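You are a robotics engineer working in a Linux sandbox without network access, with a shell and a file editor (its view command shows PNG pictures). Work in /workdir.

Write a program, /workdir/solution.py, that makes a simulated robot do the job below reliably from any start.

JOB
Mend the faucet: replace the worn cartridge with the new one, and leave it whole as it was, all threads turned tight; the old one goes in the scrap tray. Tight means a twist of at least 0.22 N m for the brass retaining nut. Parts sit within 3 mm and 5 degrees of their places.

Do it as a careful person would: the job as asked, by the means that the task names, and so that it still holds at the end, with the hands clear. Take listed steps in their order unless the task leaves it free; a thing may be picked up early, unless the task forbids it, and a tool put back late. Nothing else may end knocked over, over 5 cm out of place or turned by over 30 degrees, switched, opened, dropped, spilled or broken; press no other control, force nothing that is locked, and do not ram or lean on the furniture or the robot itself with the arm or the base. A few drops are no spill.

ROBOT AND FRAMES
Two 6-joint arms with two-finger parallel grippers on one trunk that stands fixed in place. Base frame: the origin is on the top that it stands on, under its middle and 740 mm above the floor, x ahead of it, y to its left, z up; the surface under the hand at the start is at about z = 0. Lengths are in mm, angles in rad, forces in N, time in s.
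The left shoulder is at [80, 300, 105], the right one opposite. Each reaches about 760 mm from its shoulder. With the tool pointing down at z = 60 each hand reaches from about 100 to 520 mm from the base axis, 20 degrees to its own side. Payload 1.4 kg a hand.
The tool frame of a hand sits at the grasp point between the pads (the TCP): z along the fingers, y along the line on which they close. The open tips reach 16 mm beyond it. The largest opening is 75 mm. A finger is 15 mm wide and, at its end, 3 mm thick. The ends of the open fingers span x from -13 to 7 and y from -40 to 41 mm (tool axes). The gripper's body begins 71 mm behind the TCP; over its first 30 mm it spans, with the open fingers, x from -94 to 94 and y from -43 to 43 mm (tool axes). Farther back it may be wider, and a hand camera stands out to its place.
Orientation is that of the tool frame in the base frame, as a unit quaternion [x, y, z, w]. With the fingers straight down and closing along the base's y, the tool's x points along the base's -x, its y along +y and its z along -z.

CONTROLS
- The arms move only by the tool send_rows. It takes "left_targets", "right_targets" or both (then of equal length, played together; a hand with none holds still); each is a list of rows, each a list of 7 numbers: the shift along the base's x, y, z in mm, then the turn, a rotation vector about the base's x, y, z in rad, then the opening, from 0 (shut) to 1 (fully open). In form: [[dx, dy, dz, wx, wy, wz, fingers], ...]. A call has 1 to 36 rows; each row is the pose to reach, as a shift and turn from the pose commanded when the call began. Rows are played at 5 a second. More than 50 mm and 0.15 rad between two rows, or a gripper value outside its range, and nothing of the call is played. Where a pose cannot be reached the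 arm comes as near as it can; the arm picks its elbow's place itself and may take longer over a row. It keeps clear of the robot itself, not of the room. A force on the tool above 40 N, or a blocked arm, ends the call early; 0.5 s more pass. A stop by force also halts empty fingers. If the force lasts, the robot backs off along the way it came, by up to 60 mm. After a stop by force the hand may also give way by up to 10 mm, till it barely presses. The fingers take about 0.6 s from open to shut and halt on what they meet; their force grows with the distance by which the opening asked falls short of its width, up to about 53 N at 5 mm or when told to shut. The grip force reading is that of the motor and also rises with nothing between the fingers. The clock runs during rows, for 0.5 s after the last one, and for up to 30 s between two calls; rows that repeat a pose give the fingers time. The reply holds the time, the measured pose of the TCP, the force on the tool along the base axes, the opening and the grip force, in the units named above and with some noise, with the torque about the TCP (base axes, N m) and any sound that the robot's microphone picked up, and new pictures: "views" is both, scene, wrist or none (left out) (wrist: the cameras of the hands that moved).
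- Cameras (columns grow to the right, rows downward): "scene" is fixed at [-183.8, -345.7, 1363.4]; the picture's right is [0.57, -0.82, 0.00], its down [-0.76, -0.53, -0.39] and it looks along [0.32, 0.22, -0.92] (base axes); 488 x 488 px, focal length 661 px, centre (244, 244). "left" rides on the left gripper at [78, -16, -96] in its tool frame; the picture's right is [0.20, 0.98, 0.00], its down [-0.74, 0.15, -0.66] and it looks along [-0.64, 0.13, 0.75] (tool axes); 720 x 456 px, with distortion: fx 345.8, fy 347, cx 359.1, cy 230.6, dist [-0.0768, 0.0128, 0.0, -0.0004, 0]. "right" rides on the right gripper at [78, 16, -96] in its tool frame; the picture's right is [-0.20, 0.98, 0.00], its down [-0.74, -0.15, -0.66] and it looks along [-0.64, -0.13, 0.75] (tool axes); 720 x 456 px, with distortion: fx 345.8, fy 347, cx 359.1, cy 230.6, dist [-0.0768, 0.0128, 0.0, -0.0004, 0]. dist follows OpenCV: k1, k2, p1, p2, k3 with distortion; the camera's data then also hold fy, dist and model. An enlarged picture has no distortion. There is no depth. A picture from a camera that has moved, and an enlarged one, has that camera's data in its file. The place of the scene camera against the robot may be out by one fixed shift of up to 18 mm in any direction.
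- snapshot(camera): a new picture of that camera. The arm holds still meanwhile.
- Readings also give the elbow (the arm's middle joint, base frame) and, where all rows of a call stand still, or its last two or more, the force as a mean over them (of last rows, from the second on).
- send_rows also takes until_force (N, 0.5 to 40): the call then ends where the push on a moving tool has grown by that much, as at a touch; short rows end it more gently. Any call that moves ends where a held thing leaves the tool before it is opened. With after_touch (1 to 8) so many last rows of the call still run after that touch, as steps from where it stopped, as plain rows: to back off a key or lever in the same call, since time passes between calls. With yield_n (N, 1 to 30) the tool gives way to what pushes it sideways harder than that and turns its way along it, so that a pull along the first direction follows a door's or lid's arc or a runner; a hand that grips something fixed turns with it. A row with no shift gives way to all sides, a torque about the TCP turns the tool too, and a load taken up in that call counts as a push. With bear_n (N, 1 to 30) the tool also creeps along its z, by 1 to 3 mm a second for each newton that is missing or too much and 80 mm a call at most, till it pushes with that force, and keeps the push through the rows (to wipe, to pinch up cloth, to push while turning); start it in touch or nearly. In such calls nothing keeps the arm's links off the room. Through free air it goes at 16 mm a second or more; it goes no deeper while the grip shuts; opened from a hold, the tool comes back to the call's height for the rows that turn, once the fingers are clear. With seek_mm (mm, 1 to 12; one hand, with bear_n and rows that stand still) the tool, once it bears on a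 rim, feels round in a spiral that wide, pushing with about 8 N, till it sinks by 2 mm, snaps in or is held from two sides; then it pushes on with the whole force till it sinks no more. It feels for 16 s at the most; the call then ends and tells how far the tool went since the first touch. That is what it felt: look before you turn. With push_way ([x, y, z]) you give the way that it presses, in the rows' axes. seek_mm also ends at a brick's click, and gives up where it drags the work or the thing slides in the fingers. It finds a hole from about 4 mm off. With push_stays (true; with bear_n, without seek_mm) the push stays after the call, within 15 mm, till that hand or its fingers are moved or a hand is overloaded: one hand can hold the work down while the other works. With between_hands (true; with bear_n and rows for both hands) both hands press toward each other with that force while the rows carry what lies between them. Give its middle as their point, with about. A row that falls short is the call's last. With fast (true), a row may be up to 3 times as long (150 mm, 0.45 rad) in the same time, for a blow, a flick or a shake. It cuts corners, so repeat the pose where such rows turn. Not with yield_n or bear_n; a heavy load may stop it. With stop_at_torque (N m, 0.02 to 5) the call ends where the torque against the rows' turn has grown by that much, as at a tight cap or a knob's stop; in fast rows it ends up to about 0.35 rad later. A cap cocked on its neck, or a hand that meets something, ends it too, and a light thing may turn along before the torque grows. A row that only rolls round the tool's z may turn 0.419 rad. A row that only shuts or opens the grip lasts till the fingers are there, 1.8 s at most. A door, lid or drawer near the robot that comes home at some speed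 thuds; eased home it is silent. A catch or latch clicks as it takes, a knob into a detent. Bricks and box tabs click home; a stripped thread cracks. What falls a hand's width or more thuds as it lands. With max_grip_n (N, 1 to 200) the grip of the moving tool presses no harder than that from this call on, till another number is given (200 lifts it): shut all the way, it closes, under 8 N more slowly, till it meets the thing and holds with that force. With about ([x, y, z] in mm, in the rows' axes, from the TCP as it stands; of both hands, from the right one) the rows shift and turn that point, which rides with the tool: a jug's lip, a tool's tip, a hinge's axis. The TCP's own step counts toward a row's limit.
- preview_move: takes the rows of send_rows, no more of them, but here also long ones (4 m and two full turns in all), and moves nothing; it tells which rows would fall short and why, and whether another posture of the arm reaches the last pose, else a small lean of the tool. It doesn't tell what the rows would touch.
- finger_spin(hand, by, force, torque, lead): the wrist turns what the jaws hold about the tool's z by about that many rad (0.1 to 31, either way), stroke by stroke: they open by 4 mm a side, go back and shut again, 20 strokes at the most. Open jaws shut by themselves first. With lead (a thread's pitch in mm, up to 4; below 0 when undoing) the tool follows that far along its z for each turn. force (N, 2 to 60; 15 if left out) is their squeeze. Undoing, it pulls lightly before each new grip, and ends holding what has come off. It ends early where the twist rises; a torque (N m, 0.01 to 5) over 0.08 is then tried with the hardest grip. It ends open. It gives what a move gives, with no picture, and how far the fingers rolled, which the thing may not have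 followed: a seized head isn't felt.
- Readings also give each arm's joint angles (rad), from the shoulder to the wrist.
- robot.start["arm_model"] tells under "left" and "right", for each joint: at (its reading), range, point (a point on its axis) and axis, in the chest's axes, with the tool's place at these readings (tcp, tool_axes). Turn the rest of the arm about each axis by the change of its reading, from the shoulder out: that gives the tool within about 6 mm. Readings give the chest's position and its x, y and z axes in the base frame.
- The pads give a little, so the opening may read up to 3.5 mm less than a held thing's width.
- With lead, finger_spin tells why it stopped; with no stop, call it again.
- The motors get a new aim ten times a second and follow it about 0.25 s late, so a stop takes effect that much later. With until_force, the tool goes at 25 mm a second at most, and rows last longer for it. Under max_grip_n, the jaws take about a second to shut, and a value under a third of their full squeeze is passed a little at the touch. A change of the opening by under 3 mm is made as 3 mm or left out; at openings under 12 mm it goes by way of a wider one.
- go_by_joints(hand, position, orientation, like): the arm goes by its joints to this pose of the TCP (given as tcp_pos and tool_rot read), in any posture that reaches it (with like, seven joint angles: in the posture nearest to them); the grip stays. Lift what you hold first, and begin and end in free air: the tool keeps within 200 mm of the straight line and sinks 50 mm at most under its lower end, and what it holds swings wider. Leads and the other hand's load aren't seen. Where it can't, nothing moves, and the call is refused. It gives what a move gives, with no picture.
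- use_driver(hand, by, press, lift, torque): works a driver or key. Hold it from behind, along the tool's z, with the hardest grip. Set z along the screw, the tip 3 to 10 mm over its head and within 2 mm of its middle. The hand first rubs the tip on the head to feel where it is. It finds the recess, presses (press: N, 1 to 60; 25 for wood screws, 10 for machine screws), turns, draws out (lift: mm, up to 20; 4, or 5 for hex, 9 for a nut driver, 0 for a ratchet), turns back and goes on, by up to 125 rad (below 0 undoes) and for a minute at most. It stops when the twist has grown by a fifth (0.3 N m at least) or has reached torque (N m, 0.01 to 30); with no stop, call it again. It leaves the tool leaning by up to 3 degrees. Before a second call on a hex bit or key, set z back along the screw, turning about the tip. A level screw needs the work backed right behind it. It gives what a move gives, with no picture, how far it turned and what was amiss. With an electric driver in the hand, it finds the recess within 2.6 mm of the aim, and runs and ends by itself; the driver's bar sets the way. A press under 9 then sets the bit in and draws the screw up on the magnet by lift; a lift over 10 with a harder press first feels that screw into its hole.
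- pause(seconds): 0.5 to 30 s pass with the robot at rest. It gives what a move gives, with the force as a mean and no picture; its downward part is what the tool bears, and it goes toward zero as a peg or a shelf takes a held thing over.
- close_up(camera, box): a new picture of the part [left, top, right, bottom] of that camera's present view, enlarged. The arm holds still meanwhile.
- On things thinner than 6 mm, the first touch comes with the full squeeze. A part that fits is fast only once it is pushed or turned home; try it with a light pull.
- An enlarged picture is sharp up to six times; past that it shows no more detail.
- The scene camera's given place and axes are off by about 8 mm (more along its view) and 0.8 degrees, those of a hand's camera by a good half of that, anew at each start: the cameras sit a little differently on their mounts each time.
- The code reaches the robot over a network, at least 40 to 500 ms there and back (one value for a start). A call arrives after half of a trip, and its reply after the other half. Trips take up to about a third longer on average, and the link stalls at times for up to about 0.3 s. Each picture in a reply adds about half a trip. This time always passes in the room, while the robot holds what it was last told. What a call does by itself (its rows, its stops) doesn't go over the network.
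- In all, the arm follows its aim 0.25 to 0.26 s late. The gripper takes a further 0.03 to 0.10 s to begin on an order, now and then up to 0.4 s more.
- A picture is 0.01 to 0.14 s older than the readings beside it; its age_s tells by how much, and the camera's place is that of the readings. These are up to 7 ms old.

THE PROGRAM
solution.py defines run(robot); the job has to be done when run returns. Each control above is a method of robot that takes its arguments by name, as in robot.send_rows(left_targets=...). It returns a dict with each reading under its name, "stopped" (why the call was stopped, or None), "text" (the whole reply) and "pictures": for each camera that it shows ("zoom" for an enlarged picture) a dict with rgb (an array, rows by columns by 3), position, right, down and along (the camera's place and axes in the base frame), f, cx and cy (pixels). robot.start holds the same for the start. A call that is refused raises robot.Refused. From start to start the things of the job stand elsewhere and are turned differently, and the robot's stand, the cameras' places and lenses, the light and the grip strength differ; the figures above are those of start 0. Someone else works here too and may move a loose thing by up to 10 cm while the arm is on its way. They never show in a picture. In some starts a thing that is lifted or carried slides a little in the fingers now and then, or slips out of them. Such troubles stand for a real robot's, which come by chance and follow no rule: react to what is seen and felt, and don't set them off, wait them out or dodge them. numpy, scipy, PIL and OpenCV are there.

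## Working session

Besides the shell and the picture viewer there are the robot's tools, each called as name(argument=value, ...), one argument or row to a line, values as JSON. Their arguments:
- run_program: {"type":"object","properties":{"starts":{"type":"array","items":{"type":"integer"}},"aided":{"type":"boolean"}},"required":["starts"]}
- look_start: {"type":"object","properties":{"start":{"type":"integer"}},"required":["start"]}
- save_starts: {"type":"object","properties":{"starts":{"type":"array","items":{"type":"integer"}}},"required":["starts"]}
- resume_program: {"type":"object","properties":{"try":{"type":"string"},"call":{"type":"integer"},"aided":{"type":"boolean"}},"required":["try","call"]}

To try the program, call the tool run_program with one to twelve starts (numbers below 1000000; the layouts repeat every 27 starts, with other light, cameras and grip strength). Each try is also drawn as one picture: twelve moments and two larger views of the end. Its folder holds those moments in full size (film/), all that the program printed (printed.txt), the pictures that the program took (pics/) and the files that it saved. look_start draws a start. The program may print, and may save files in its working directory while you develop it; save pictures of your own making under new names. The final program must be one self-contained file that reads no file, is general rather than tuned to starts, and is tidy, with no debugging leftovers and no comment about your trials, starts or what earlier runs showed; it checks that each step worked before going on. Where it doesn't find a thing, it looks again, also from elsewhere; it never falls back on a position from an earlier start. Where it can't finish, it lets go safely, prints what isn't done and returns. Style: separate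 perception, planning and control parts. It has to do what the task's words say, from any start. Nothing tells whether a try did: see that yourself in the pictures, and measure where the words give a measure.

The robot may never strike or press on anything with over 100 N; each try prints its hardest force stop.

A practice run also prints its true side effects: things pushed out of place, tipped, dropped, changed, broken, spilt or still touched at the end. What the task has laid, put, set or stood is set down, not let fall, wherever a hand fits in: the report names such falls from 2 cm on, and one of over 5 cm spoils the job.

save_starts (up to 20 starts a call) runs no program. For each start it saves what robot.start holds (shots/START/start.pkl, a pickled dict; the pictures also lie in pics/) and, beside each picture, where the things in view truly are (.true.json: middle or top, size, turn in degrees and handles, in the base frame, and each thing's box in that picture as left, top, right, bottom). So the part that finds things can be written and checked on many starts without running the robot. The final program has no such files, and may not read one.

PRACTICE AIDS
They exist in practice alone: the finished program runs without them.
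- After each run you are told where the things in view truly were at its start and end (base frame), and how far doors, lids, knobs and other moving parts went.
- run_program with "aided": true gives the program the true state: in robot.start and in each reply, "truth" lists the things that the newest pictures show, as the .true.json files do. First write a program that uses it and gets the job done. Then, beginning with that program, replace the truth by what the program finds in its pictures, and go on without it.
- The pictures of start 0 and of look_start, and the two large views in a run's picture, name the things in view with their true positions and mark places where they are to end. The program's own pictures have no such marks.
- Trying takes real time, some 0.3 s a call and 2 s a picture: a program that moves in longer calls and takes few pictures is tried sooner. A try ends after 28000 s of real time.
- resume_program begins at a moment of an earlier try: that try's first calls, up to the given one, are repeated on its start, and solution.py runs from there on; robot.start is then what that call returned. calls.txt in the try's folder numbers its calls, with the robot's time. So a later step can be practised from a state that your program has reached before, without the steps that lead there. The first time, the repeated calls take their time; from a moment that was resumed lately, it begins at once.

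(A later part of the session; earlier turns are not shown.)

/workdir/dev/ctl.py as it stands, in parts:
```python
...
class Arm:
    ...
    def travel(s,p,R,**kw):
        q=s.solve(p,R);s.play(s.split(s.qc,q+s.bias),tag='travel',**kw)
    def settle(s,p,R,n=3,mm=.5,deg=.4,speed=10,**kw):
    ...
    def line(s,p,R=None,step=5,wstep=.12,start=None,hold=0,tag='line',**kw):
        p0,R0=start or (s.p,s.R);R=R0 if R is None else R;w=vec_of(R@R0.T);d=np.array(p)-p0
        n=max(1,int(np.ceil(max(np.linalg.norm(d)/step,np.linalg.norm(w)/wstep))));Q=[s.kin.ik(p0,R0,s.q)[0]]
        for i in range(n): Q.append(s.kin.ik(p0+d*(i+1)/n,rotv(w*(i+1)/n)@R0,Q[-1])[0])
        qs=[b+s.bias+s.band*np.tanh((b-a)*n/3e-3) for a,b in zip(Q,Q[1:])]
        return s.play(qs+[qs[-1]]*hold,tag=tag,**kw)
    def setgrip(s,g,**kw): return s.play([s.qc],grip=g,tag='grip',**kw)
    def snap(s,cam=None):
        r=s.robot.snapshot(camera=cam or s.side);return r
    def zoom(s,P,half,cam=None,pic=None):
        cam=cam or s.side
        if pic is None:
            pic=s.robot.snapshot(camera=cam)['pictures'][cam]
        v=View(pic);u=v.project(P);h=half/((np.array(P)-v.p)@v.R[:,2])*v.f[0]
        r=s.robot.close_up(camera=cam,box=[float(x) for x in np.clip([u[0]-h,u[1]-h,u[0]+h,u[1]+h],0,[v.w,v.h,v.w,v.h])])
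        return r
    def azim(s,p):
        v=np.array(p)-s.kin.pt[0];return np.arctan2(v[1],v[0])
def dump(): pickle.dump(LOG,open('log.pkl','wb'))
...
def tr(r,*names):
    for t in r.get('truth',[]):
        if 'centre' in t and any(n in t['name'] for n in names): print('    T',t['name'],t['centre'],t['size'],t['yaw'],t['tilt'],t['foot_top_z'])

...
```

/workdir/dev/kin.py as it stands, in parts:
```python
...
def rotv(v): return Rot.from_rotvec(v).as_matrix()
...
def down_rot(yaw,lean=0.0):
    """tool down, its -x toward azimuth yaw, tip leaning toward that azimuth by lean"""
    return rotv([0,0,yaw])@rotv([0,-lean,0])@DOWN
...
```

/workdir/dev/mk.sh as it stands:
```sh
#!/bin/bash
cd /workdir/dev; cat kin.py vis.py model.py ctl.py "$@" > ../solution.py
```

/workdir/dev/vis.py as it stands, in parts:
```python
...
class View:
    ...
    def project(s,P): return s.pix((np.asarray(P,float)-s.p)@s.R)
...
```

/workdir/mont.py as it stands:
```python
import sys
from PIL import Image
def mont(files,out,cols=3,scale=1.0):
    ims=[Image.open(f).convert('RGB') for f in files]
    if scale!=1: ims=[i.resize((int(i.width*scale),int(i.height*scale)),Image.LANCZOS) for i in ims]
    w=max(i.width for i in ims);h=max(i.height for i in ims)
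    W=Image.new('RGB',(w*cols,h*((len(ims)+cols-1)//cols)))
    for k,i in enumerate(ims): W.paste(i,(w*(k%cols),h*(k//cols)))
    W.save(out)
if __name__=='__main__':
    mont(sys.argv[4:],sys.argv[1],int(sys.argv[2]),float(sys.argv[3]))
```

```bash
cd /workdir; cat dev/e9.py; ls runs/014_start1 runs/014_start1/pics; cat runs/014_start1/printed.txt | head -50; cat dev/model.py | head -30
```

```text
def run(robot):
    T={t['name']:t for t in robot.start['truth']}
    arms={h:Arm(robot,h) for h in('left','right')}
    b=np.array(T['chrome dome']['centre'])*[1,1,0]
    sc=robot.start['pictures']['scene']
    arms['left'].zoom(np.array(T['old kitchen faucet']['centre']),190,cam='scene',pic=sc)
    rng=np.random.default_rng(int(abs(b[0])))
    for h in('right','left'):
        A=arms[h];A.band*=.7;sg=1 if h=='left' else -1;az=A.azim(b)
        robot.close_up(camera=h,box=[220,120,500,297])
        home=np.array([230,sg*330,200.]);Rh=reach(A,home,down_rot(0))
        A.travel(home,Rh);A.snap()
        poses=[(200,down_rot(az+sg*1.6)),(200,down_rot(az)),(200,down_rot(az-sg*1.6))]
        if h=='right': poses=[(215,down_rot(az+1.65,-1.0)),(215,down_rot(az+1.65,-.5))]+poses
        if np.linalg.norm((b-A.kin.pt[0])[:2])>400: poses=[(200,down_rot(az+.5)),(200,down_rot(az-.5))]
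        for z,R in poses:
            p=b+[0,0,z];R=reach(A,p,R)
            if R is None: continue
            A.travel(p,R);A.snap()
        A.zoom(b+[0,0,150],45)
        if h=='right':
            for i in range(5): A.settle(p+rng.normal(size=3)*1.5+[0,0,-1],rotv(rng.normal(size=3)*.008)@R,n=2,mm=.1)
        A.travel(home,Rh)
        if h=='right':
            c=np.array(T['new cartridge']['centre'])*[1,1,0] if 'new cartridge' in T else None
            if c is not None:
                a=A.azim(c);p=c+[0,0,125]-30*np.array([np.cos(a),np.sin(a),0])
                A.travel(p,reach(A,p,down_rot(a)));A.zoom(c+[0,0,30],55)
                A.travel(home,Rh)
    dump()
runs/014_start1:
calls.txt
film
film.png
log.pkl
pics
printed.txt
solution.py

runs/014_start1/pics:
000_left.json
000_left.png
000_right.json
000_right.png
000_scene.json
000_scene.png
001_zoom.json
001_zoom.png
002_zoom.json
002_zoom.png
004_right.json
004_right.png
007_right.json
007_right.png
009_right.json
009_right.png
012_right.json
012_right.png
014_right.json
014_right.png
017_right.json
017_right.png
018_right.json
018_right.png
019_zoom.json
019_zoom.png
034_right.json
034_right.png
035_zoom.json
035_zoom.png
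037_zoom.json
037_zoom.png
040_left.json
040_left.png
042_left.json
042_left.png
045_left.json
045_left.png
047_left.json
047_left.png
048_left.json
048_left.png
049_zoom.json
049_zoom.png
8s travel t=2.2 r p=[234.9 -328.4 202.7] rot=[-1.7 -13.0 -0.1] f=[2 1 2] tq=[0.03 -0.05 -0.03] o=75.0 g=0 lag=[3 13 -19 -2 -8 6] 
23s travel t=7.5 r p=[148.2 69.6 215.7] rot=[-79.7 -26.1 135.5] f=[1 -2 -0] tq=[-0.01 0.08 -0.04] o=75.0 g=0 lag=[1 -17 17 12 -11 21] 
31s travel t=9.4 r p=[145.8 78.7 208.1] rot=[-45.3 -15.4 161.7] f=[-1 2 -2] tq=[0.06 -0.06 -0.05] o=75.0 g=0 lag=[7 17 8 -9 7 6] 
52s travel t=15.4 r p=[142.9 72.2 196.3] rot=[8.7 0.3 -14.0] f=[1 2 0] tq=[-0.09 0.04 0.03] o=75.0 g=0 lag=[1 8 3 21 -18 -12] 
64s travel t=19.0 r p=[147.6 71.8 200.1] rot=[9.9 -12.1 75.8] f=[-1 -4 -4] tq=[0.00 0.05 0.00] o=75.0 g=0 lag=[-4 -14 20 0 -3 7] 
72s travel t=22.4 r p=[149.7 76.9 196.4] rot=[-1.4 -14.4 167.3] f=[-0 1 1] tq=[0.04 0.04 -0.03] o=75.0 g=0 lag=[-7 11 -4 0 -8 4] 
     settle e0 [6 -15 -1 4 7 5] res [4 -3 -4 4 3 1] [1.0 0.5 -2.1] [-0.1 0.2 -0.1]
     settle e0 [4 -3 -4 4 3 1] res [-3 -2 2 -6 -2 1] [-0.8 -0.7 -0.5] [-0.4 -0.1 0.2]
84s settled t=25.0 r p=[147.5 74.1 202.0] rot=[-2.0 -14.9 167.5] f=[1 4 2] tq=[-0.02 0.01 0.00] o=75.0 g=0 lag=[-4 10 6 -4 -7 -1] 
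     settle e0 [8 -24 53 -30 5 -17] res [-1 -6 2 -6 2 -0] [-0.8 -0.5 -2.0] [-0.6 0.2 0.1]
     settle e0 [-1 -6 2 -6 2 -0] res [1 0 -7 1 -0 -2] [0.2 -1.2 -2.0] [-0.4 0.1 -0.1]
88s settled t=26.8 r p=[145.4 70.7 195.4] rot=[-2.6 -14.5 168.8] f=[-0 1 -0] tq=[-0.04 0.03 0.02] o=75.0 g=0 lag=[4 14 -2 11 -9 2] 
     settle e0 [-11 29 -55 24 6 2] res [-6 20 -20 16 -6 -7] [-1.6 -1.2 2.3] [0.9 -0.4 -0.1]
     settle e0 [-6 20 -20 16 -6 -7] res [-1 -6 13 -6 -1 -2] [-0.1 1.0 1.3] [0.1 -0.0 -0.1]
93s settled t=28.6 r p=[151.2 76.0 200.7] rot=[-3.2 -14.6 167.9] f=[-1 -1 -2] tq=[0.02 -0.01 -0.05] o=75.0 g=0 lag=[9 -10 10 -9 9 12] 
     settle e0 [5 -20 24 -16 -22 5] res [-1 -12 12 -6 -0 1] [-0.3 1.6 -1.1] [-0.3 -0.0 0.1]
     settle e0 [-1 -12 12 -6 -0 1] res [4 5 -7 2 -2 1] [1.6 -1.6 0.2] [-0.0 -0.1 -0.2]
97s settled t=30.5 r p=[147.2 73.4 200.9] rot=[-1.5 -15.6 167.7] f=[0 3 2] tq=[-0.05 0.00 0.00] o=75.0 g=0 lag=[5 12 -3 11 4 -3] 
     settle e0 [-9 17 -22 10 -8 -24] res [1 6 -4 -0 4 4] [-0.2 -1.2 0.8] [0.1 0.2 0.2]
     settle e0 [1 6 -4 -0 4 4] res [-5 -8 10 3 -4 -4] [-0.9 3.1 0.3] [0.3 -0.2 0.0]
100s settled t=32.2 r p=[149.0 79.5 200.6] rot=[-1.4 -15.7 168.6] f=[0 0 -1] tq=[-0.06 0.04 0.03] o=75.0 g=0 lag=[2 -7 5 -2 -2 0] 
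111s travel t=37.3 r p=[231.1 -330.6 201.0] rot=[-2.3 -12.2 0.8] f=[2 1 3] tq=[-0.01 0.04 0.08] o=75.0 g=0 lag=[6 11 -9 6 3 -9] 
114s travel t=38.8 r p=[303.0 -251.6 123.4] rot=[-0.5 0.1 11.7] f=[-3 -2 -2] tq=[-0.05 0.06 0.04] o=75.0 g=0 lag=[-5 -12 23 -4 10 2] 
120s travel t=40.7 r p=[235.5 -326.7 199.7] rot=[-2.1 -13.3 0.0] f=[1 0 2] tq=[-0.01 -0.02 -0.05] o=75.0 g=0 lag=[22 7 -0 -18 2 22] 
126s travel t=42.6 l p=[232.1 324.8 200.9] rot=[1.7 -13.3 0.0] f=[2 -1 1] tq=[-0.02 -0.05 0.06] o=75.0 g=0 lag=[21 -6 1 -9 -5 21] 
133s travel t=44.9 l p=[147.6 79.3 196.9] rot=[-8.4 -1.5 22.9] f=[-2 3 -4] tq=[0.02 -0.01 -0.04] o=75.0 g=0 lag=[-5 -3 13 1 2 -9] 
145s travel t=48.2 l p=[146.6 76.6 199.4] rot=[-5.6 -7.8 -67.9] f=[-1 1 -1] tq=[-0.04 0.02 0.03] o=75.0 g=0 lag=[1 -3 5 -0 -3 9] 
154s travel t=51.5 l p=[146.6 76.7 198.6] rot=[1.9 -12.2 -159.1] f=[1 0 0] tq=[-0.02 0.04 -0.01] o=75.0 g=0 lag=[-0 3 1 3 -7 12] 
174s travel t=57.4 l p=[232.8 332.9 202.4] rot=[2.6 -12.6 -0.6] f=[1 1 2] tq=[-0.01 0.02 -0.06] o=75.0 g=0 lag=[-6 10 -16 1 5 -16] 
MODEL={'left': {'at': [0.01047, 0.4372, 0.00017, 1.32767, 1.37741, 1.55648, 0.00925], 'range': [[-2.58309, 3.01942], [-1.53589, 2.05949], [0.0, 0.0], [0.03491, 3.05433], [-1.53589, 1.53589], [0.03491, 3.10669], [-2.05949, 2.05949]], 'point': [[60.0, 300.0, -40.9], [80.0, 299.8, 0.0], [80.0, 299.8, 0.0], [191.8, 298.6, 239.2], [443.7, 295.9, 250.8], [483.2, 295.6, 176.8], [443.6, 295.5, 141.5]], 'axis': [[0.0, 0.0, -1.0], [0.0105, 0.9999, 0.0], [0.0, 0.0, 0.0], [0.0105, 0.9999, 0.0], [0.0105, 0.9999, 0.0], [0.9999, -0.0105, -0.0008], [0.0009, 0.0142, 0.9999]], 'slides': [False, False, False, False, False, False, False], 'tcp': [399.5, 293.7, 10.6], 'tool_axes': [[-1.0, 0.0012, 0.0009], [0.0012, 0.9999, -0.0142], [-0.0009, -0.0142, -0.9999]]},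 'right': {'at': [0.0089, 0.45483, 0.0, 1.28404, 1.42367, 1.56032, 0.01169], 'range': [[-2.58309, 3.01942], [-1.53589, 2.05949], [0.0, 0.0], [0.03491, 3.05433], [-1.53589, 1.53589], [0.03491, 3.10669], [-2.05949, 2.05949]], 'point': [[60.0, -300.0, -40.9], [80.0, -299.8, 0.0], [80.0, -299.8, 0.0], [196.0, -298.8, 237.2], [447.5, -296.5, 255.4], [485.5, -296.2, 180.6], [445.3, -296.2, 146.1]], 'axis': [[0.0, 0.0, 1.0], [-0.0089, 1.0, 0.0], [0.0, 0.0, 0.0], [-0.0089, 1.0, 0.0], [-0.0089, 1.0, 0.0], [-0.9997, -0.0089, 0.0208], [-0.0208, 0.0103, -0.9997]], 'slides': [False, False, False, False, False, False, False], 'tcp': [398.5, -294.7, 16.1], 'tool_axes': [[-0.9998, 0.0027, 0.0209], [0.0029, 0.9999, 0.0103], [-0.0208, 0.0103, -0.9997]]}}
```

```bash
cd /workdir; python3 mont.py m0.png 3 0.7 runs/014_start1/pics/0{02,07,09,12,14,17,19,35,45}*.png; python3 mont.py m1.png 4 0.8 runs/014_start{1,6,9,21}/pics/000_scene.png runs/014_start{1,6,9,21}/pics/001_zoom.png
```

```text
(no output)
```

View /workdir/m0.png

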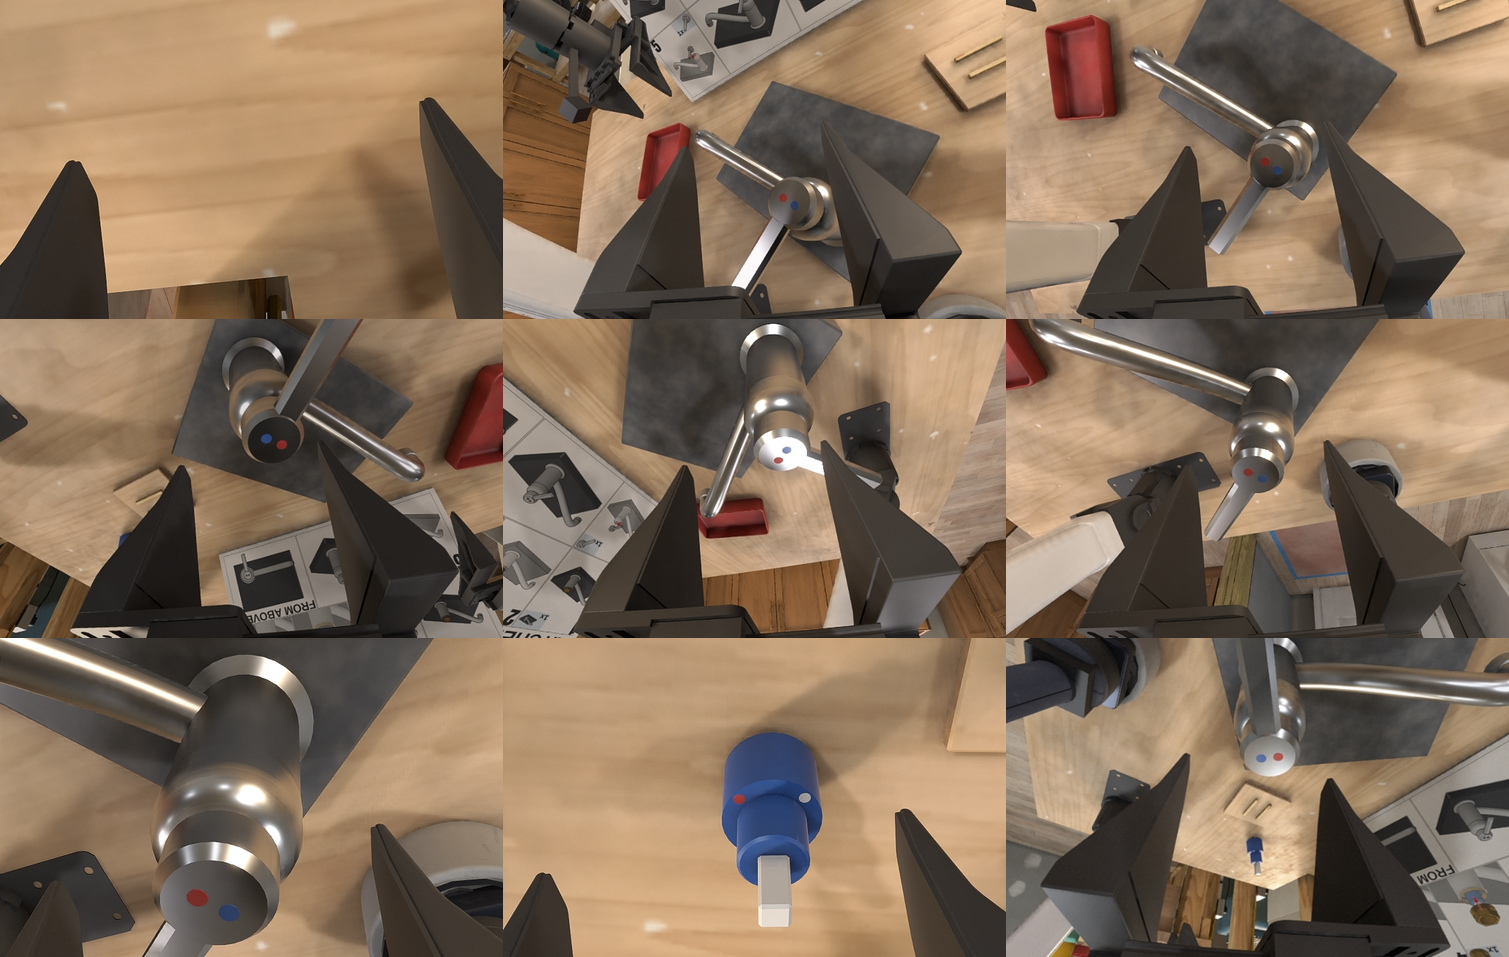

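View /workdir/m1.png

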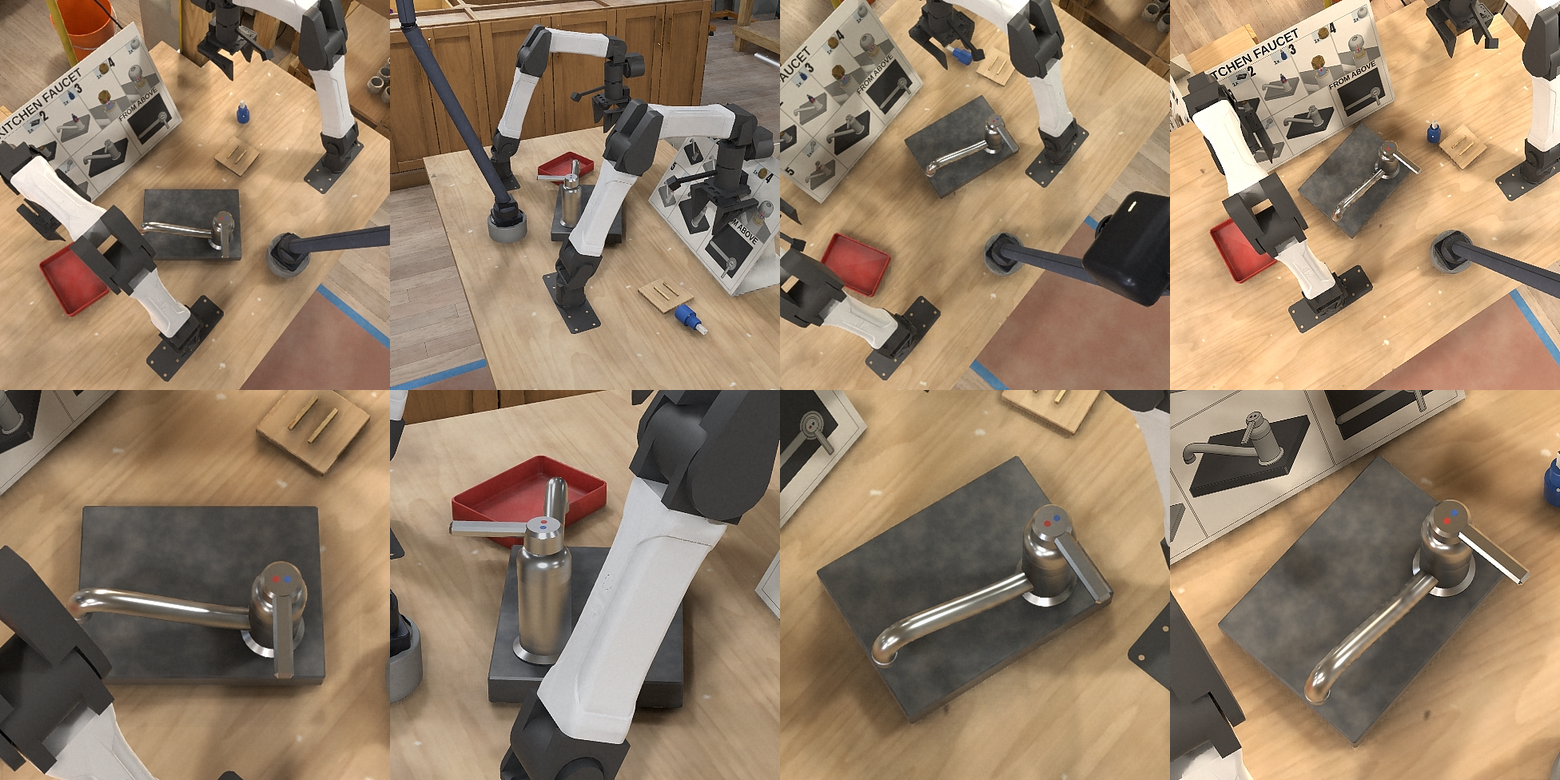

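```bash
cd /workdir; cat dev/e8.py; tail -40 runs/013_start4/printed.txt | cut -c1-220; tail -32 runs/013_start4/calls.txt | cut -c1-160; ls runs/013_start4/pics/*.png
```

```text
def lean(R,az,a): return rotv(np.array([np.sin(az),-np.cos(az),0])*a)@R
def run(robot):
    A=Arm(robot,'right')
    A.qc=A.q-np.array([-6,9,-2,6,-7,6])*1e-3;A.band*=.7
    b=np.array([202,-111.,0]);az=A.azim(b)
    c=np.array([202.3,-113,0]);R=A.R
    A.line(c+[0,0,170],step=7)
    A.zoom(b+[0,0,135],40)
    A.line(c+[0,0,205],lean(R,az,.2),step=12)
    A.travel(c+[20,-50,215],down_rot(az-.3,.3))
    A.zoom(A.p+A.R[:,2]*18,35)
    P=np.array([270,-520,0.]);a2=A.azim(P)
    A.travel(P+[0,0,150],down_rot(a2,0))
    A.travel(P+[0,0,45],down_rot(a2,0))
    A.line(P+[0,0,22],step=6)
    A.setgrip(.8)
    A.line(P+[0,0,55],step=15);r=A.snap();tr(r,'nut');A.zoom(P+[0,0,10],35,pic=r['pictures']['right'])
    A.travel(P+[0,0,200],down_rot(a2,.3),grip=1)
    A.travel(b+[0,0,205],down_rot(az,.2))
    A.travel(b+[0,0,172],down_rot(az,0))
    r=A.snap();tr(r,'worn');A.zoom(b+[0,0,130],40,pic=r['pictures']['right'])
    c=np.array([202.3,-112.5,0])
    R=down_rot(az,.3)
    A.settle(c+[0,0,137]+[3,4,0],R,n=2)
    A.setgrip(0)
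    r=A.snap();tr(r,'worn')
    A.line(A.p+[0,0,12],step=4)
    A.line(A.p+[0,0,50],step=8)
    r=A.snap();tr(r,'worn');A.zoom(b+[0,0,150],50,pic=r['pictures']['right'])
    A.travel(A.p+[30,-60,20],R)
    P=np.array([370,-440,0.]);a2=A.azim(P)
    A.travel(P+[0,0,170],down_rot(a2,.3))
    A.line(P+[0,0,55],step=15)
    A.setgrip(1)
    A.line(P+[0,0,100],step=15);r=A.snap();tr(r,'worn')
    A.travel(P+[0,0,200],down_rot(a2,.3))
    A.travel(b+[0,0,205],down_rot(az,.2))
    d=np.array([np.cos(az),np.sin(az),0])
    A.travel(b+d*70+[0,0,150],down_rot(az,0))
    r=A.snap();A.zoom(b+[0,0,110],35,pic=r['pictures']['right'])
    A.travel(b+d*20+[0,0,160],down_rot(az,0))
    r=A.snap();A.zoom(b+[0,0,110],35,pic=r['pictures']['right'])
    dump()
206s line t=148.6 r p=[202.9 -113.1 168.0] rot=[0.4 0.7 134.6] f=[-2 -2 -2] tq=[0.01 -0.05 0.00] o=31.4 g=59 lag=[-0 -8 17 -17 -0 3] 
219s line t=151.3 r p=[201.4 -114.3 201.5] rot=[-2.3 -12.3 134.1] f=[1 1 -0] tq=[-0.03 0.08 0.01] o=31.4 g=59 lag=[-11 9 16 9 -18 -9] 
237s travel t=154.8 r p=[220.5 -165.0 210.0] rot=[4.9 -15.4 36.2] f=[-0 1 -3] tq=[-0.05 -0.02 0.03] o=31.4 g=59 lag=[-1 3 17 2 -2 -11] 
258s travel t=158.9 r p=[270.9 -520.8 149.7] rot=[-0.6 -0.1 -46.5] f=[-2 3 -2] tq=[-0.08 0.02 -0.04] o=31.4 g=59 lag=[4 -1 1 -6 8 7] 
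265s travel t=160.4 r p=[270.8 -523.0 47.9] rot=[-0.7 -0.4 -46.4] f=[-1 0 0] tq=[0.06 0.06 -0.02] o=31.4 g=60 lag=[-0 -2 -10 3 9 1] 
273s line t=162.3 r p=[270.2 -521.5 27.4] rot=[-0.8 -0.5 -46.7] f=[1 -2 5] tq=[0.11 0.08 0.00] o=31.4 g=60 lag=[-6 -11 -24 26 1 -4] 
279s grip t=164.0 r p=[269.6 -521.0 28.1] rot=[-0.9 -0.2 -46.7] f=[0 -0 0] tq=[0.00 0.03 0.02] o=60.3 g=0 lag=[-5 -12 -25 31 4 -3] 
284s line t=165.2 r p=[270.0 -520.0 50.6] rot=[-0.7 0.2 -46.9] f=[1 -0 -1] tq=[-0.03 -0.03 0.00] o=60.3 g=0 lag=[-4 18 11 -13 -1 -1] 
    T brass retaining nut [268.0, -523.0, 11.0] [38.0, 38.0, 22.0] -135.0 0 [0.0, 22.0]
294s travel t=168.0 r p=[270.3 -521.3 193.1] rot=[-7.0 -15.5 -46.3] f=[-1 1 -4] tq=[-0.06 -0.04 -0.01] o=75.0 g=0 lag=[0 8 19 -15 6 5] 
302s travel t=171.5 r p=[205.1 -107.2 204.3] rot=[5.9 -10.8 52.8] f=[2 2 2] tq=[0.00 0.00 0.05] o=75.0 g=0 lag=[-6 10 -6 -12 -9 -4] 
305s travel t=172.8 r p=[203.5 -108.5 175.0] rot=[1.1 -1.3 53.2] f=[0 0 0] tq=[0.05 0.00 0.07] o=75.0 g=0 lag=[-2 -12 -5 -12 -6 -5] 
    T worn cartridge [202.0, -111.0, 117.0] [34.0, 34.0, 79.0] -70.0 0 [77.0, 156.0]
     settle e0 [-3 -264 384 -392 5 0] res [5 4 -7 0 7 -1] [-1.1 -1.3 -1.1] [0.1 0.4 -0.2]
     settle e0 [5 4 -7 0 7 -1] res [-1 3 -6 -1 2 -3] [-1.6 -1.0 -1.1] [-0.1 0.3 -0.1]
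317s settled t=176.8 r p=[203.7 -109.5 135.9] rot=[8.0 -15.6 52.6] f=[0 -0 -1] tq=[0.00 0.08 0.01] o=75.0 g=0 lag=[-5 -10 16 1 -14 3] 
324s grip t=178.6 r p=[203.7 -109.4 135.9] rot=[8.0 -15.7 52.6] f=[1 -0 0] tq=[0.20 0.25 0.09] o=42.2 g=60 lag=[-4 -11 17 -0 -13 4] 
    T worn cartridge [202.0, -111.0, 117.0] [34.0, 34.0, 79.0] -70.0 0 [77.0, 156.0]
336s line t=180.6 r p=[203.7 -109.2 136.5] rot=[7.5 -14.3 52.6] f=[-0 -1 -11] tq=[0.08 -0.12 -0.04] o=42.2 g=60 lag=[-4 12 41 -29 -9 -2] 
347s line t=183.1 r p=[207.6 -103.5 188.0] rot=[8.3 -15.4 52.4] f=[1 1 -1] tq=[0.07 0.01 0.02] o=0.0 g=45 lag=[0 0 0 0 0 0] stopped in row 7 (right hand): the held thing left the tool; the commanded pose is now the measu
    T worn cartridge [204.0, -111.0, 117.0] [34.0, 34.0, 79.0] -69.0 0 [77.0, 156.0]
356s travel t=185.5 r p=[240.8 -162.0 205.9] rot=[7.3 -15.7 52.4] f=[-1 1 -2] tq=[0.00 -0.10 -0.03] o=0.0 g=45 lag=[3 11 4 -7 8 7] 
364s travel t=188.6 r p=[367.1 -435.1 171.8] rot=[-3.2 -16.7 -23.6] f=[-1 1 -0] tq=[0.06 0.04 0.03] o=0.0 g=44 lag=[5 -15 12 12 -10 -1] 
371s line t=191.1 r p=[371.6 -439.4 57.2] rot=[-3.2 -16.9 -23.5] f=[0 0 1] tq=[0.01 0.05 -0.03] o=0.0 g=44 lag=[4 -10 -8 11 2 8] 
375s grip t=192.7 r p=[370.7 -439.0 56.6] rot=[-3.2 -16.8 -23.5] f=[-0 0 1] tq=[0.03 0.01 -0.01] o=75.0 g=0 lag=[5 -11 -4 11 2 8] 
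378s line t=194.2 r p=[371.5 -438.9 97.0] rot=[-3.2 -16.6 -23.3] f=[-2 0 -2] tq=[0.00 -0.07 0.01] o=75.0 g=0 lag=[6 10 16 -13 0 7] 
    T worn cartridge [204.0, -111.0, 117.0] [34.0, 34.0, 79.0] -69.0 0 [77.0, 156.0]
385s travel t=196.2 r p=[370.8 -438.2 200.9] rot=[-3.6 -17.8 -23.4] f=[-2 1 -3] tq=[-0.02 -0.05 0.06] o=75.0 g=0 lag=[2 -18 23 -17 -9 -7] 
392s travel t=199.2 r p=[205.5 -104.9 205.0] rot=[5.8 -10.9 52.9] f=[1 3 2] tq=[0.02 -0.02 0.00] o=75.0 g=0 lag=[-2 14 -9 -11 -10 -0] 
396s travel t=200.7 r p=[241.0 -56.0 150.3] rot=[-0.1 -0.5 53.2] f=[-2 -2 -2] tq=[0.04 0.01 0.00] o=75.0 g=0 lag=[6 -20 26 -9 1 6] 
404s travel t=203.1 r p=[216.8 -91.2 158.7] rot=[0.0 -0.4 53.1] f=[2 3 1] tq=[0.01 0.02 0.00] o=75.0 g=0 lag=[-0 9 -4 -8 -2 2] 
106 162.3 s send_rows
107 164.0 s send_rows
108 165.2 s send_rows
109 165.6 s snapshot
110 166.1 s close_up
111 168.0 s send_rows
112 171.5 s send_rows
113 172.8 s send_rows
114 173.1 s snapshot
115 173.7 s close_up
116 175.7 s send_rows
117 176.8 s send_rows
118 178.6 s send_rows
119 178.9 s snapshot
120 180.6 s send_rows
121 183.1 s send_rows
122 183.5 s snapshot
123 184.0 s close_up
124 185.5 s send_rows
125 188.6 s send_rows
126 191.1 s send_rows
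127 192.7 s send_rows
128 194.2 s send_rows
129 194.6 s snapshot
130 196.2 s send_rows
131 199.2 s send_rows
132 200.7 s send_rows
133 201.1 s snapshot
134 201.6 s close_up
135 203.1 s send_rows
136 203.5 s snapshot
137 204.0 s close_up
runs/013_start4/pics/129_right.png
runs/013_start4/pics/132_right.png
runs/013_start4/pics/133_zoom.png
runs/013_start4/pics/137_right.png
runs/013_start4/pics/138_zoom.png
runs/013_start4/pics/145_right.png
runs/013_start4/pics/146_zoom.png
runs/013_start4/pics/151_right.png
runs/013_start4/pics/152_zoom.png
runs/013_start4/pics/156_right.png
runs/013_start4/pics/160_right.png
runs/013_start4/pics/161_zoom.png
runs/013_start4/pics/168_right.png
runs/013_start4/pics/172_right.png
runs/013_start4/pics/173_zoom.png
runs/013_start4/pics/175_right.png
runs/013_start4/pics/176_zoom.png
```

```bash
cd /workdir; cat > dev/e10.py <<'EOF'
def get(r,name):
    for t in r.get('truth',[]):
        if name in t['name'] and 'centre' in t: return t
def run(robot):
    A=Arm(robot,'right')
    A.qc=A.q-np.array([-2,-12,-5,-12,-6,-5])*1e-3;A.band*=.6
    b=np.array([202,-111.,0]);az=A.azim(b);d=np.array([np.cos(az),np.sin(az),0])
    c=np.array([202.3,-112.5,0])
    R=down_rot(az,.2)
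    A.settle(c+[0,0,142]+d*2,R,n=2)
    A.setgrip(0)
    A.line(A.p+[0,0,12],step=4)
    r=A.snap();tr(r,'worn')
    A.line(A.p+[0,0,45],step=8)
    r=A.snap();tr(r,'worn');A.zoom(b+[0,0,150],55,pic=r['pictures']['right'])
    up=A.p.copy()
    A.line(up+d*45+[0,0,5],step=15)
    r=A.snap();A.zoom(b+[0,0,100],35,pic=r['pictures']['right'])
    A.line(up+d*75+[0,0,5],step=15)
    r=A.snap();A.zoom(b+[0,0,100],35,pic=r['pictures']['right'])
    robot.close_up(camera='scene',box=[float(x) for x in np.r_[View(robot.snapshot(camera='scene')['pictures']['scene']).project(A.p+[0,0,-30])-40,View(robot.snapshot(camera='scene')['pictures']['scene']).project(A.p+[0,0,-30])+40]])
    R2=rotv([0,0,.5])@R
    A.line(up,R2,step=15)
    for i in range(2):
        r=A.snap();tr(r,'worn');t=get(r,'worn')
        A.settle(A.p+(b-np.array(t['centre']))*[1,1,0],R2,n=1)
    r=A.snap();tr(r,'worn');A.zoom(b+[0,0,150],55,pic=r['pictures']['right'])
    A.line(A.p-[0,0,20],step=4,until_force=8)
    r=A.snap();tr(r,'worn')
    A.line(A.p*[1,1,0]+[0,0,140],step=4,until_force=8)
    r=A.snap();tr(r,'worn')
    dump()
EOF
bash dev/mk.sh e10.py
```

```text
(no output)
```

resume_program(
  try="runs/013_start4",
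  call=115,
  aided=true,
)

```text
start 4: the program crashed; ended at 189 s after 14 calls; force stops 0; side effects: faucet worn is still touched; picture: runs/015_start4/film.png
truly, at the start (base frame, mm): old kitchen faucet middle [219.0, -30.0, 64.0], turned -73.0 degrees; new cartridge middle [367.0, -324.0, 18.0], turned 73.0 degrees; chrome dome middle [202.0, -111.0, 129.0], turned -73.0 degrees; faucet lever middle [170.0, -121.0, 155.0], turned -73.0 degrees; faucet scrap top [288.0, 294.0, 4.0], turned -98.0 degrees; scrap tray middle [288.0, 294.0, 15.0], turned -98.0 degrees; spare part board middle [267.0, -270.0, 8.0], turned -101.0 degrees; leaflet middle [550.0, -20.0, 133.0], turned -91.0 degrees; work light cord middle [819.0, -436.0, 52.0]
truly, at the end (base frame, mm): old kitchen faucet middle [219.0, -30.0, 64.0], turned -73.0 degrees; new cartridge middle [367.0, -324.0, 18.0], turned 73.0 degrees; chrome dome middle [195.0, -470.0, 14.0], turned -176.0 degrees; faucet lever middle [261.0, -400.0, 9.0], turned -115.0 degrees; worn cartridge middle [246.0, -51.0, 175.0], turned -70.0 degrees; faucet scrap top [288.0, 294.0, 4.0], turned -98.0 degrees; scrap tray middle [288.0, 294.0, 15.0], turned -98.0 degrees; spare part board middle [267.0, -270.0, 8.0], turned -101.0 degrees; leaflet middle [550.0, -20.0, 133.0], turned -91.0 degrees
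     settle e0 [-3 -181 291 -282 5 -0] res [4 -2 -0 -6 3 -0] [-0.6 -1.3 -0.5] [-0.3 0.4 -0.2]
     settle e0 [4 -2 -0 -6 3 -0] res [-2 -2 -0 4 -5 -3] [0.6 0.6 -0.4] [-0.1 -0.3 -0.1]
103s settled t=176.8 r p=[204.1 -110.3 141.6] rot=[5.1 -10.8 52.8] f=[-0 1 -0] tq=[-0.03 0.00 -0.01] o=75.0 g=0 lag=[-2 8 0 7 -3 3] 
106s grip t=178.2 r p=[203.9 -110.3 142.1] rot=[5.5 -10.9 52.7] f=[1 2 1] tq=[0.00 0.04 -0.01] o=22.7 g=60 lag=[-5 4 2 5 -8 3] 
111s line t=179.7 r p=[203.9 -111.0 152.7] rot=[5.5 -11.1 52.7] f=[-1 -2 -2] tq=[0.07 -0.01 0.01] o=22.7 g=60 lag=[-2 -8 16 -12 2 -1] 
    T worn cartridge [202.0, -112.0, 127.0] [34.0, 34.0, 79.0] -70.0 1 [87.0, 167.0]
121s line t=182.3 r p=[203.9 -111.2 196.8] rot=[5.6 -11.2 52.8] f=[-1 -1 -2] tq=[0.03 -0.04 0.02] o=22.7 g=60 lag=[-1 -8 14 -11 -0 -3] 
    T worn cartridge [202.0, -112.0, 172.0] [34.0, 34.0, 79.0] -70.0 1 [132.0, 211.0]
132s line t=185.0 r p=[230.1 -75.9 201.2] rot=[5.7 -11.5 52.7] f=[-1 -2 -3] tq=[0.07 -0.05 -0.02] o=22.7 g=60 lag=[-0 -14 21 -15 2 1] 
145s line t=187.6 r p=[248.0 -51.7 201.0] rot=[5.9 -11.8 52.6] f=[-2 -3 -2] tq=[0.02 0.01 0.01] o=22.7 g=60 lag=[0 -14 22 -16 -0 3] 
Traceback (most recent call last):
  File "solution.py", line 190, in run
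    r=A.snap();A.zoom(b+[0,0,100],35,pic=r['pictures']['right'])
               ~~~~~~^^^^^^^^^^^^^^^^^^^^^^^^^^^^^^^^^^^^^^^^^^^
  File "solution.py", line 142, in zoom
    r=s.robot.close_up(camera=cam,box=[float(x) for x in np.clip([u[0]-h,u[1]-h,u[0]+h,u[1]+h],0,[v.w,v.h,v.w,v.h])])
Refused: the box must be [left, top, right, bottom]
```

```bash
cd /workdir; ls runs/015_start4/pics/*.png; tail -3 runs/015_start4/calls.txt; python3 mont.py m0.png 3 0.7 $(ls runs/015_start4/pics/*.png | tail -6)
```

```text
runs/015_start4/pics/153_zoom.png
runs/015_start4/pics/158_right.png
runs/015_start4/pics/161_right.png
runs/015_start4/pics/162_zoom.png
runs/015_start4/pics/164_right.png
runs/015_start4/pics/165_zoom.png
runs/015_start4/pics/167_right.png
126 185.9 s close_up
127 187.6 s send_rows
128 188.0 s snapshot
```

View /workdir/m0.png

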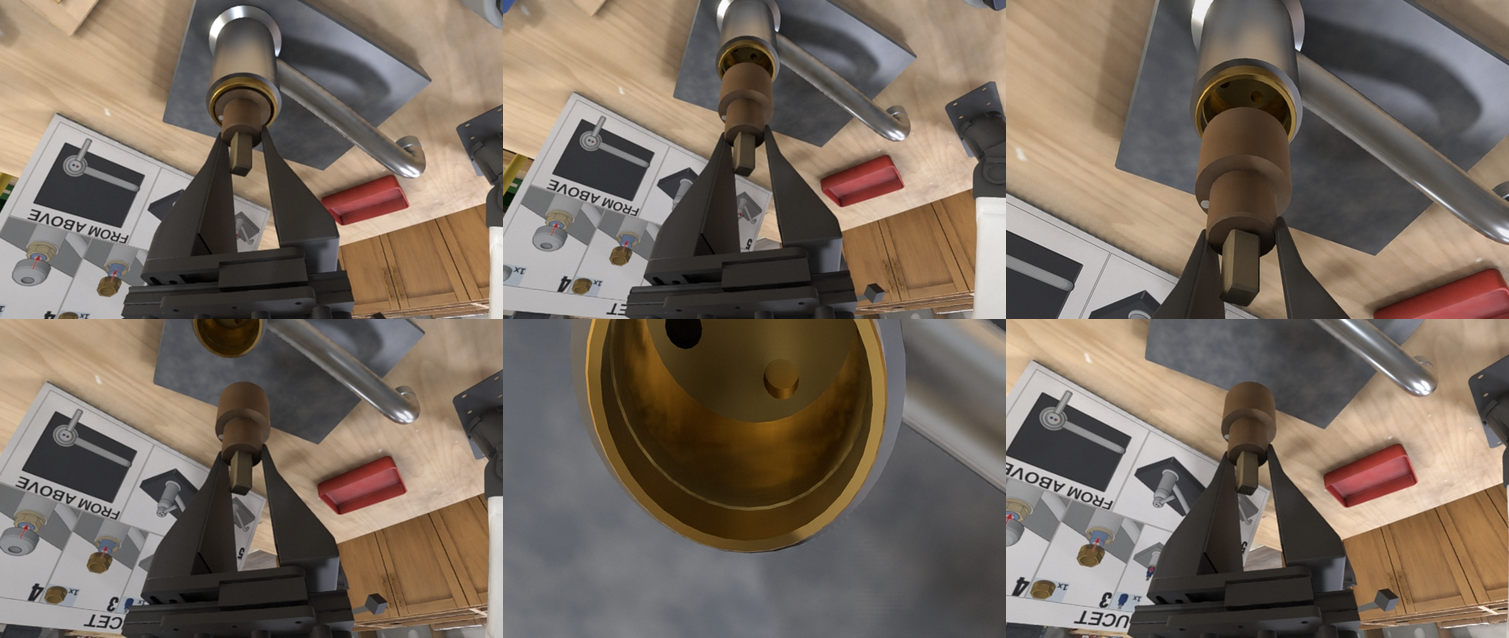

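```bash
cd /workdir; cat > dev/e11.py <<'EOF'
def get(r,name):
    for t in r.get('truth',[]):
        if name in t['name'] and 'centre' in t: return t
def run(robot):
    A=Arm(robot,'right')
    A.qc=A.q-np.array([0,-14,22,-16,0,3])*1e-3;A.band*=.7
    b=np.array([202,-111.,0]);az=A.azim(b);d=np.array([np.cos(az),np.sin(az),0])
    R=down_rot(az,.2);up=np.array([203.9,-111.2,196.8])
    A.line(up+d*22,R,step=15)
    r=A.snap();A.zoom(b+[0,0,100],35,pic=r['pictures']['right'])
    R2=rotv([0,0,.6])@R
    A.line(up,R2,step=15)
    for i in range(2):
        r=A.snap();tr(r,'worn');t=get(r,'worn')
        A.settle(A.p+(b-np.array(t['centre']))*[1,1,0],R2,n=1)
    r=A.snap();tr(r,'worn');A.zoom(b+[0,0,150],55,pic=r['pictures']['right'])
    A.line(A.p-[0,0,20],step=4,until_force=8)
    r=A.snap();tr(r,'worn')
    A.line(A.p*[1,1,0]+[0,0,140],step=4,until_force=8)
    r=A.snap();tr(r,'worn')
    p=A.p.copy();R2=A.R
    for i in range(8):
        A.line(p*[1,1,0]+[0,0,138],rotv([0,0,-.12*(i+1)])@R2,step=10,start=(p*[1,1,0]+[0,0,138],rotv([0,0,-.12*i])@R2),wstep=.06)
        r=A.snap();tr(r,'worn')
    dump()
EOF
bash dev/mk.sh e11.py
```

```text
(no output)
```

resume_program(
  try="runs/015_start4",
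  call=128,
  aided=true,
)

```text
start 4: the program ran to its end; ended at 218 s after 30 calls; force stops 0; side effects: faucet worn is still touched; picture: runs/016_start4/film.png
truly, at the start (base frame, mm): old kitchen faucet middle [219.0, -30.0, 64.0], turned -73.0 degrees; new cartridge middle [367.0, -324.0, 18.0], turned 73.0 degrees; chrome dome middle [202.0, -111.0, 129.0], turned -73.0 degrees; faucet lever middle [170.0, -121.0, 155.0], turned -73.0 degrees; faucet scrap top [288.0, 294.0, 4.0], turned -98.0 degrees; scrap tray middle [288.0, 294.0, 15.0], turned -98.0 degrees; spare part board middle [267.0, -270.0, 8.0], turned -101.0 degrees; leaflet middle [550.0, -20.0, 133.0], turned -91.0 degrees; work light cord middle [819.0, -436.0, 52.0]
truly, at the end (base frame, mm): old kitchen faucet middle [219.0, -30.0, 64.0], turned -73.0 degrees; new cartridge middle [367.0, -324.0, 18.0], turned 73.0 degrees; faucet lever middle [261.0, -400.0, 9.0], turned -115.0 degrees; worn cartridge middle [201.0, -111.0, 117.0], turned -77.0 degrees; faucet scrap top [288.0, 294.0, 4.0], turned -98.0 degrees; scrap tray middle [288.0, 294.0, 15.0], turned -98.0 degrees; spare part board middle [267.0, -270.0, 8.0], turned -101.0 degrees; leaflet middle [550.0, -20.0, 133.0], turned -91.0 degrees
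6.0, 206.0]
     settle e0 [4 -8 7 -8 -2 -0] res [-3 -3 2 -3 0 -3] [-0.8 0.4 -0.1] [-0.2 0.2 0.0]
79s settled t=196.1 r p=[200.8 -109.7 190.8] rot=[8.7 -8.9 87.2] f=[2 2 2] tq=[-0.04 0.00 0.04] o=22.6 g=60 lag=[-5 13 -6 8 7 2] 
    T worn cartridge [202.0, -111.0, 165.0] [34.0, 34.0, 79.0] -35.0 2 [125.0, 205.0]
92s line t=199.1 r p=[201.5 -110.2 169.8] rot=[8.7 -9.0 87.2] f=[2 2 1] tq=[-0.05 0.04 0.02] o=22.6 g=60 lag=[-4 9 1 2 1 -4] 
    T worn cartridge [202.0, -111.0, 144.0] [34.0, 34.0, 79.0] -35.0 2 [104.0, 185.0]
104s line t=202.2 r p=[201.6 -110.4 145.7] rot=[9.0 -10.0 87.0] f=[0 1 5] tq=[-0.04 0.03 0.00] o=22.6 g=60 lag=[-3 -2 -16 16 -0 0] 
    T worn cartridge [202.0, -111.0, 121.0] [34.0, 34.0, 79.0] -35.0 1 [81.0, 160.0]
114s line t=204.2 r p=[202.1 -110.3 145.5] rot=[8.9 -11.4 80.6] f=[-0 1 5] tq=[-0.09 0.00 0.05] o=22.6 g=60 lag=[-2 -6 -20 22 -13 -18] 
    T worn cartridge [202.0, -111.0, 120.0] [34.0, 34.0, 79.0] -42.0 1 [81.0, 160.0]
122s line t=206.2 r p=[202.1 -110.5 145.5] rot=[8.0 -11.8 73.4] f=[0 1 6] tq=[-0.09 0.00 0.06] o=22.6 g=60 lag=[-1 -10 -17 20 -9 -11] 
    T worn cartridge [202.0, -111.0, 120.0] [34.0, 34.0, 79.0] -49.0 1 [81.0, 160.0]
131s line t=208.2 r p=[202.0 -110.5 145.5] rot=[7.2 -12.3 66.3] f=[0 0 4] tq=[-0.08 0.05 0.04] o=22.6 g=60 lag=[2 -13 -13 17 -4 -5] 
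    T worn cartridge [202.0, -111.0, 120.0] [34.0, 34.0, 79.0] -56.0 1 [80.0, 160.0]
140s line t=210.1 r p=[202.3 -110.5 145.5] rot=[6.5 -12.4 59.9] f=[-1 -0 3] tq=[-0.02 0.01 0.08] o=22.6 g=60 lag=[1 -12 -14 17 -6 -14] 
    T worn cartridge [201.0, -111.0, 120.0] [34.0, 34.0, 79.0] -62.0 2 [80.0, 160.0]
147s line t=212.0 r p=[202.7 -111.4 144.4] rot=[5.5 -12.6 52.7] f=[0 -0 1] tq=[-0.02 0.02 0.06] o=22.6 g=60 lag=[1 -13 -9 9 -0 -10] 
    T worn cartridge [201.0, -111.0, 119.0] [34.0, 34.0, 79.0] -69.0 2 [79.0, 160.0]
156s line t=214.0 r p=[203.0 -111.3 142.1] rot=[4.7 -12.5 46.4] f=[1 -1 -0] tq=[-0.05 0.15 0.10] o=22.6 g=61 lag=[0 -9 -2 -2 -3 -19] 
    T worn cartridge [202.0, -111.0, 117.0] [34.0, 34.0, 79.0] -76.0 1 [77.0, 157.0]
165s line t=215.8 r p=[203.3 -111.0 142.0] rot=[4.2 -12.8 41.7] f=[1 -0 0] tq=[-0.03 0.20 0.46] o=22.7 g=60 lag=[2 -11 -0 -8 -8 -54] 
    T worn cartridge [201.0, -111.0, 117.0] [34.0, 34.0, 79.0] -77.0 1 [77.0, 157.0]
175s line t=217.8 r p=[203.8 -110.7 142.1] rot=[3.5 -13.1 35.4] f=[-1 -3 -1] tq=[0.02 0.11 0.50] o=22.4 g=60 lag=[4 -11 -0 -11 -6 -62] 
    T worn cartridge [201.0, -111.0, 117.0] [34.0, 34.0, 79.0] -77.0 1 [77.0, 157.0]
```

```bash
cd /workdir; tail -2 runs/016_start4/calls.txt; cat > dev/e12.py <<'EOF'
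def get(r,name):
    for t in r.get('truth',[]):
        if name in t['name'] and 'centre' in t: return t
def run(robot):
    A=Arm(robot,'right')
    A.qc=A.q-np.array([4,-11,-0,-11,-6,-62])*1e-3;A.band*=.7
    b=np.array([202,-111.,0]);az=A.azim(b);d=np.array([np.cos(az),np.sin(az),0])
    A.setgrip(.7)
    A.line(A.p+[0,0,55],down_rot(az,.2),step=15)
    P=np.array([268,-523,0.]);a2=A.azim(P)
    A.travel(P+[0,0,190],down_rot(a2,.2))
    R=down_rot(np.radians(-45),.15)
    A.travel(P+[0,0,60],R)
    r=A.snap();tr(r,'nut')
    A.line(P+[2,1,29],R,step=8)
    A.settle(P+[2,1,28.5],R,n=1)
    A.setgrip(0)
    A.line(A.p+[0,0,60],step=15)
    r=A.snap();tr(r,'nut');A.zoom(A.p+A.R[:,2]*18,35,pic=r['pictures']['right'])
    R=down_rot(az,.15)
    A.travel(P+[0,0,205],down_rot(a2,.3))
    A.travel(b+[0,0,200],R)
    for i in range(2):
        r=A.snap();tr(r,'nut');t=get(r,'nut')
        A.settle(A.p*[1,1,0]+[0,0,192]+(b-np.array(t['centre']))*[1,1,0],R,n=1)
    r=A.snap();tr(r,'nut');A.zoom(b+[0,0,150],55,pic=r['pictures']['right'])
    A.line(A.p*[1,1,0]+[0,0,160],step=5,until_force=8)
    r=A.snap();tr(r,'nut');A.zoom(b+[0,0,135],40,pic=r['pictures']['right'])
    A.line(A.p*[1,1,0]+[0,0,138],step=4,until_force=6)
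    r=A.snap();tr(r,'nut')
    A.setgrip(.62)
    r=A.snap();tr(r,'nut');A.zoom(b+[0,0,135],40,pic=r['pictures']['right'])
    dump()
EOF
bash dev/mk.sh e12.py
```

```text
157 217.8 s send_rows
158 218.2 s snapshot
```

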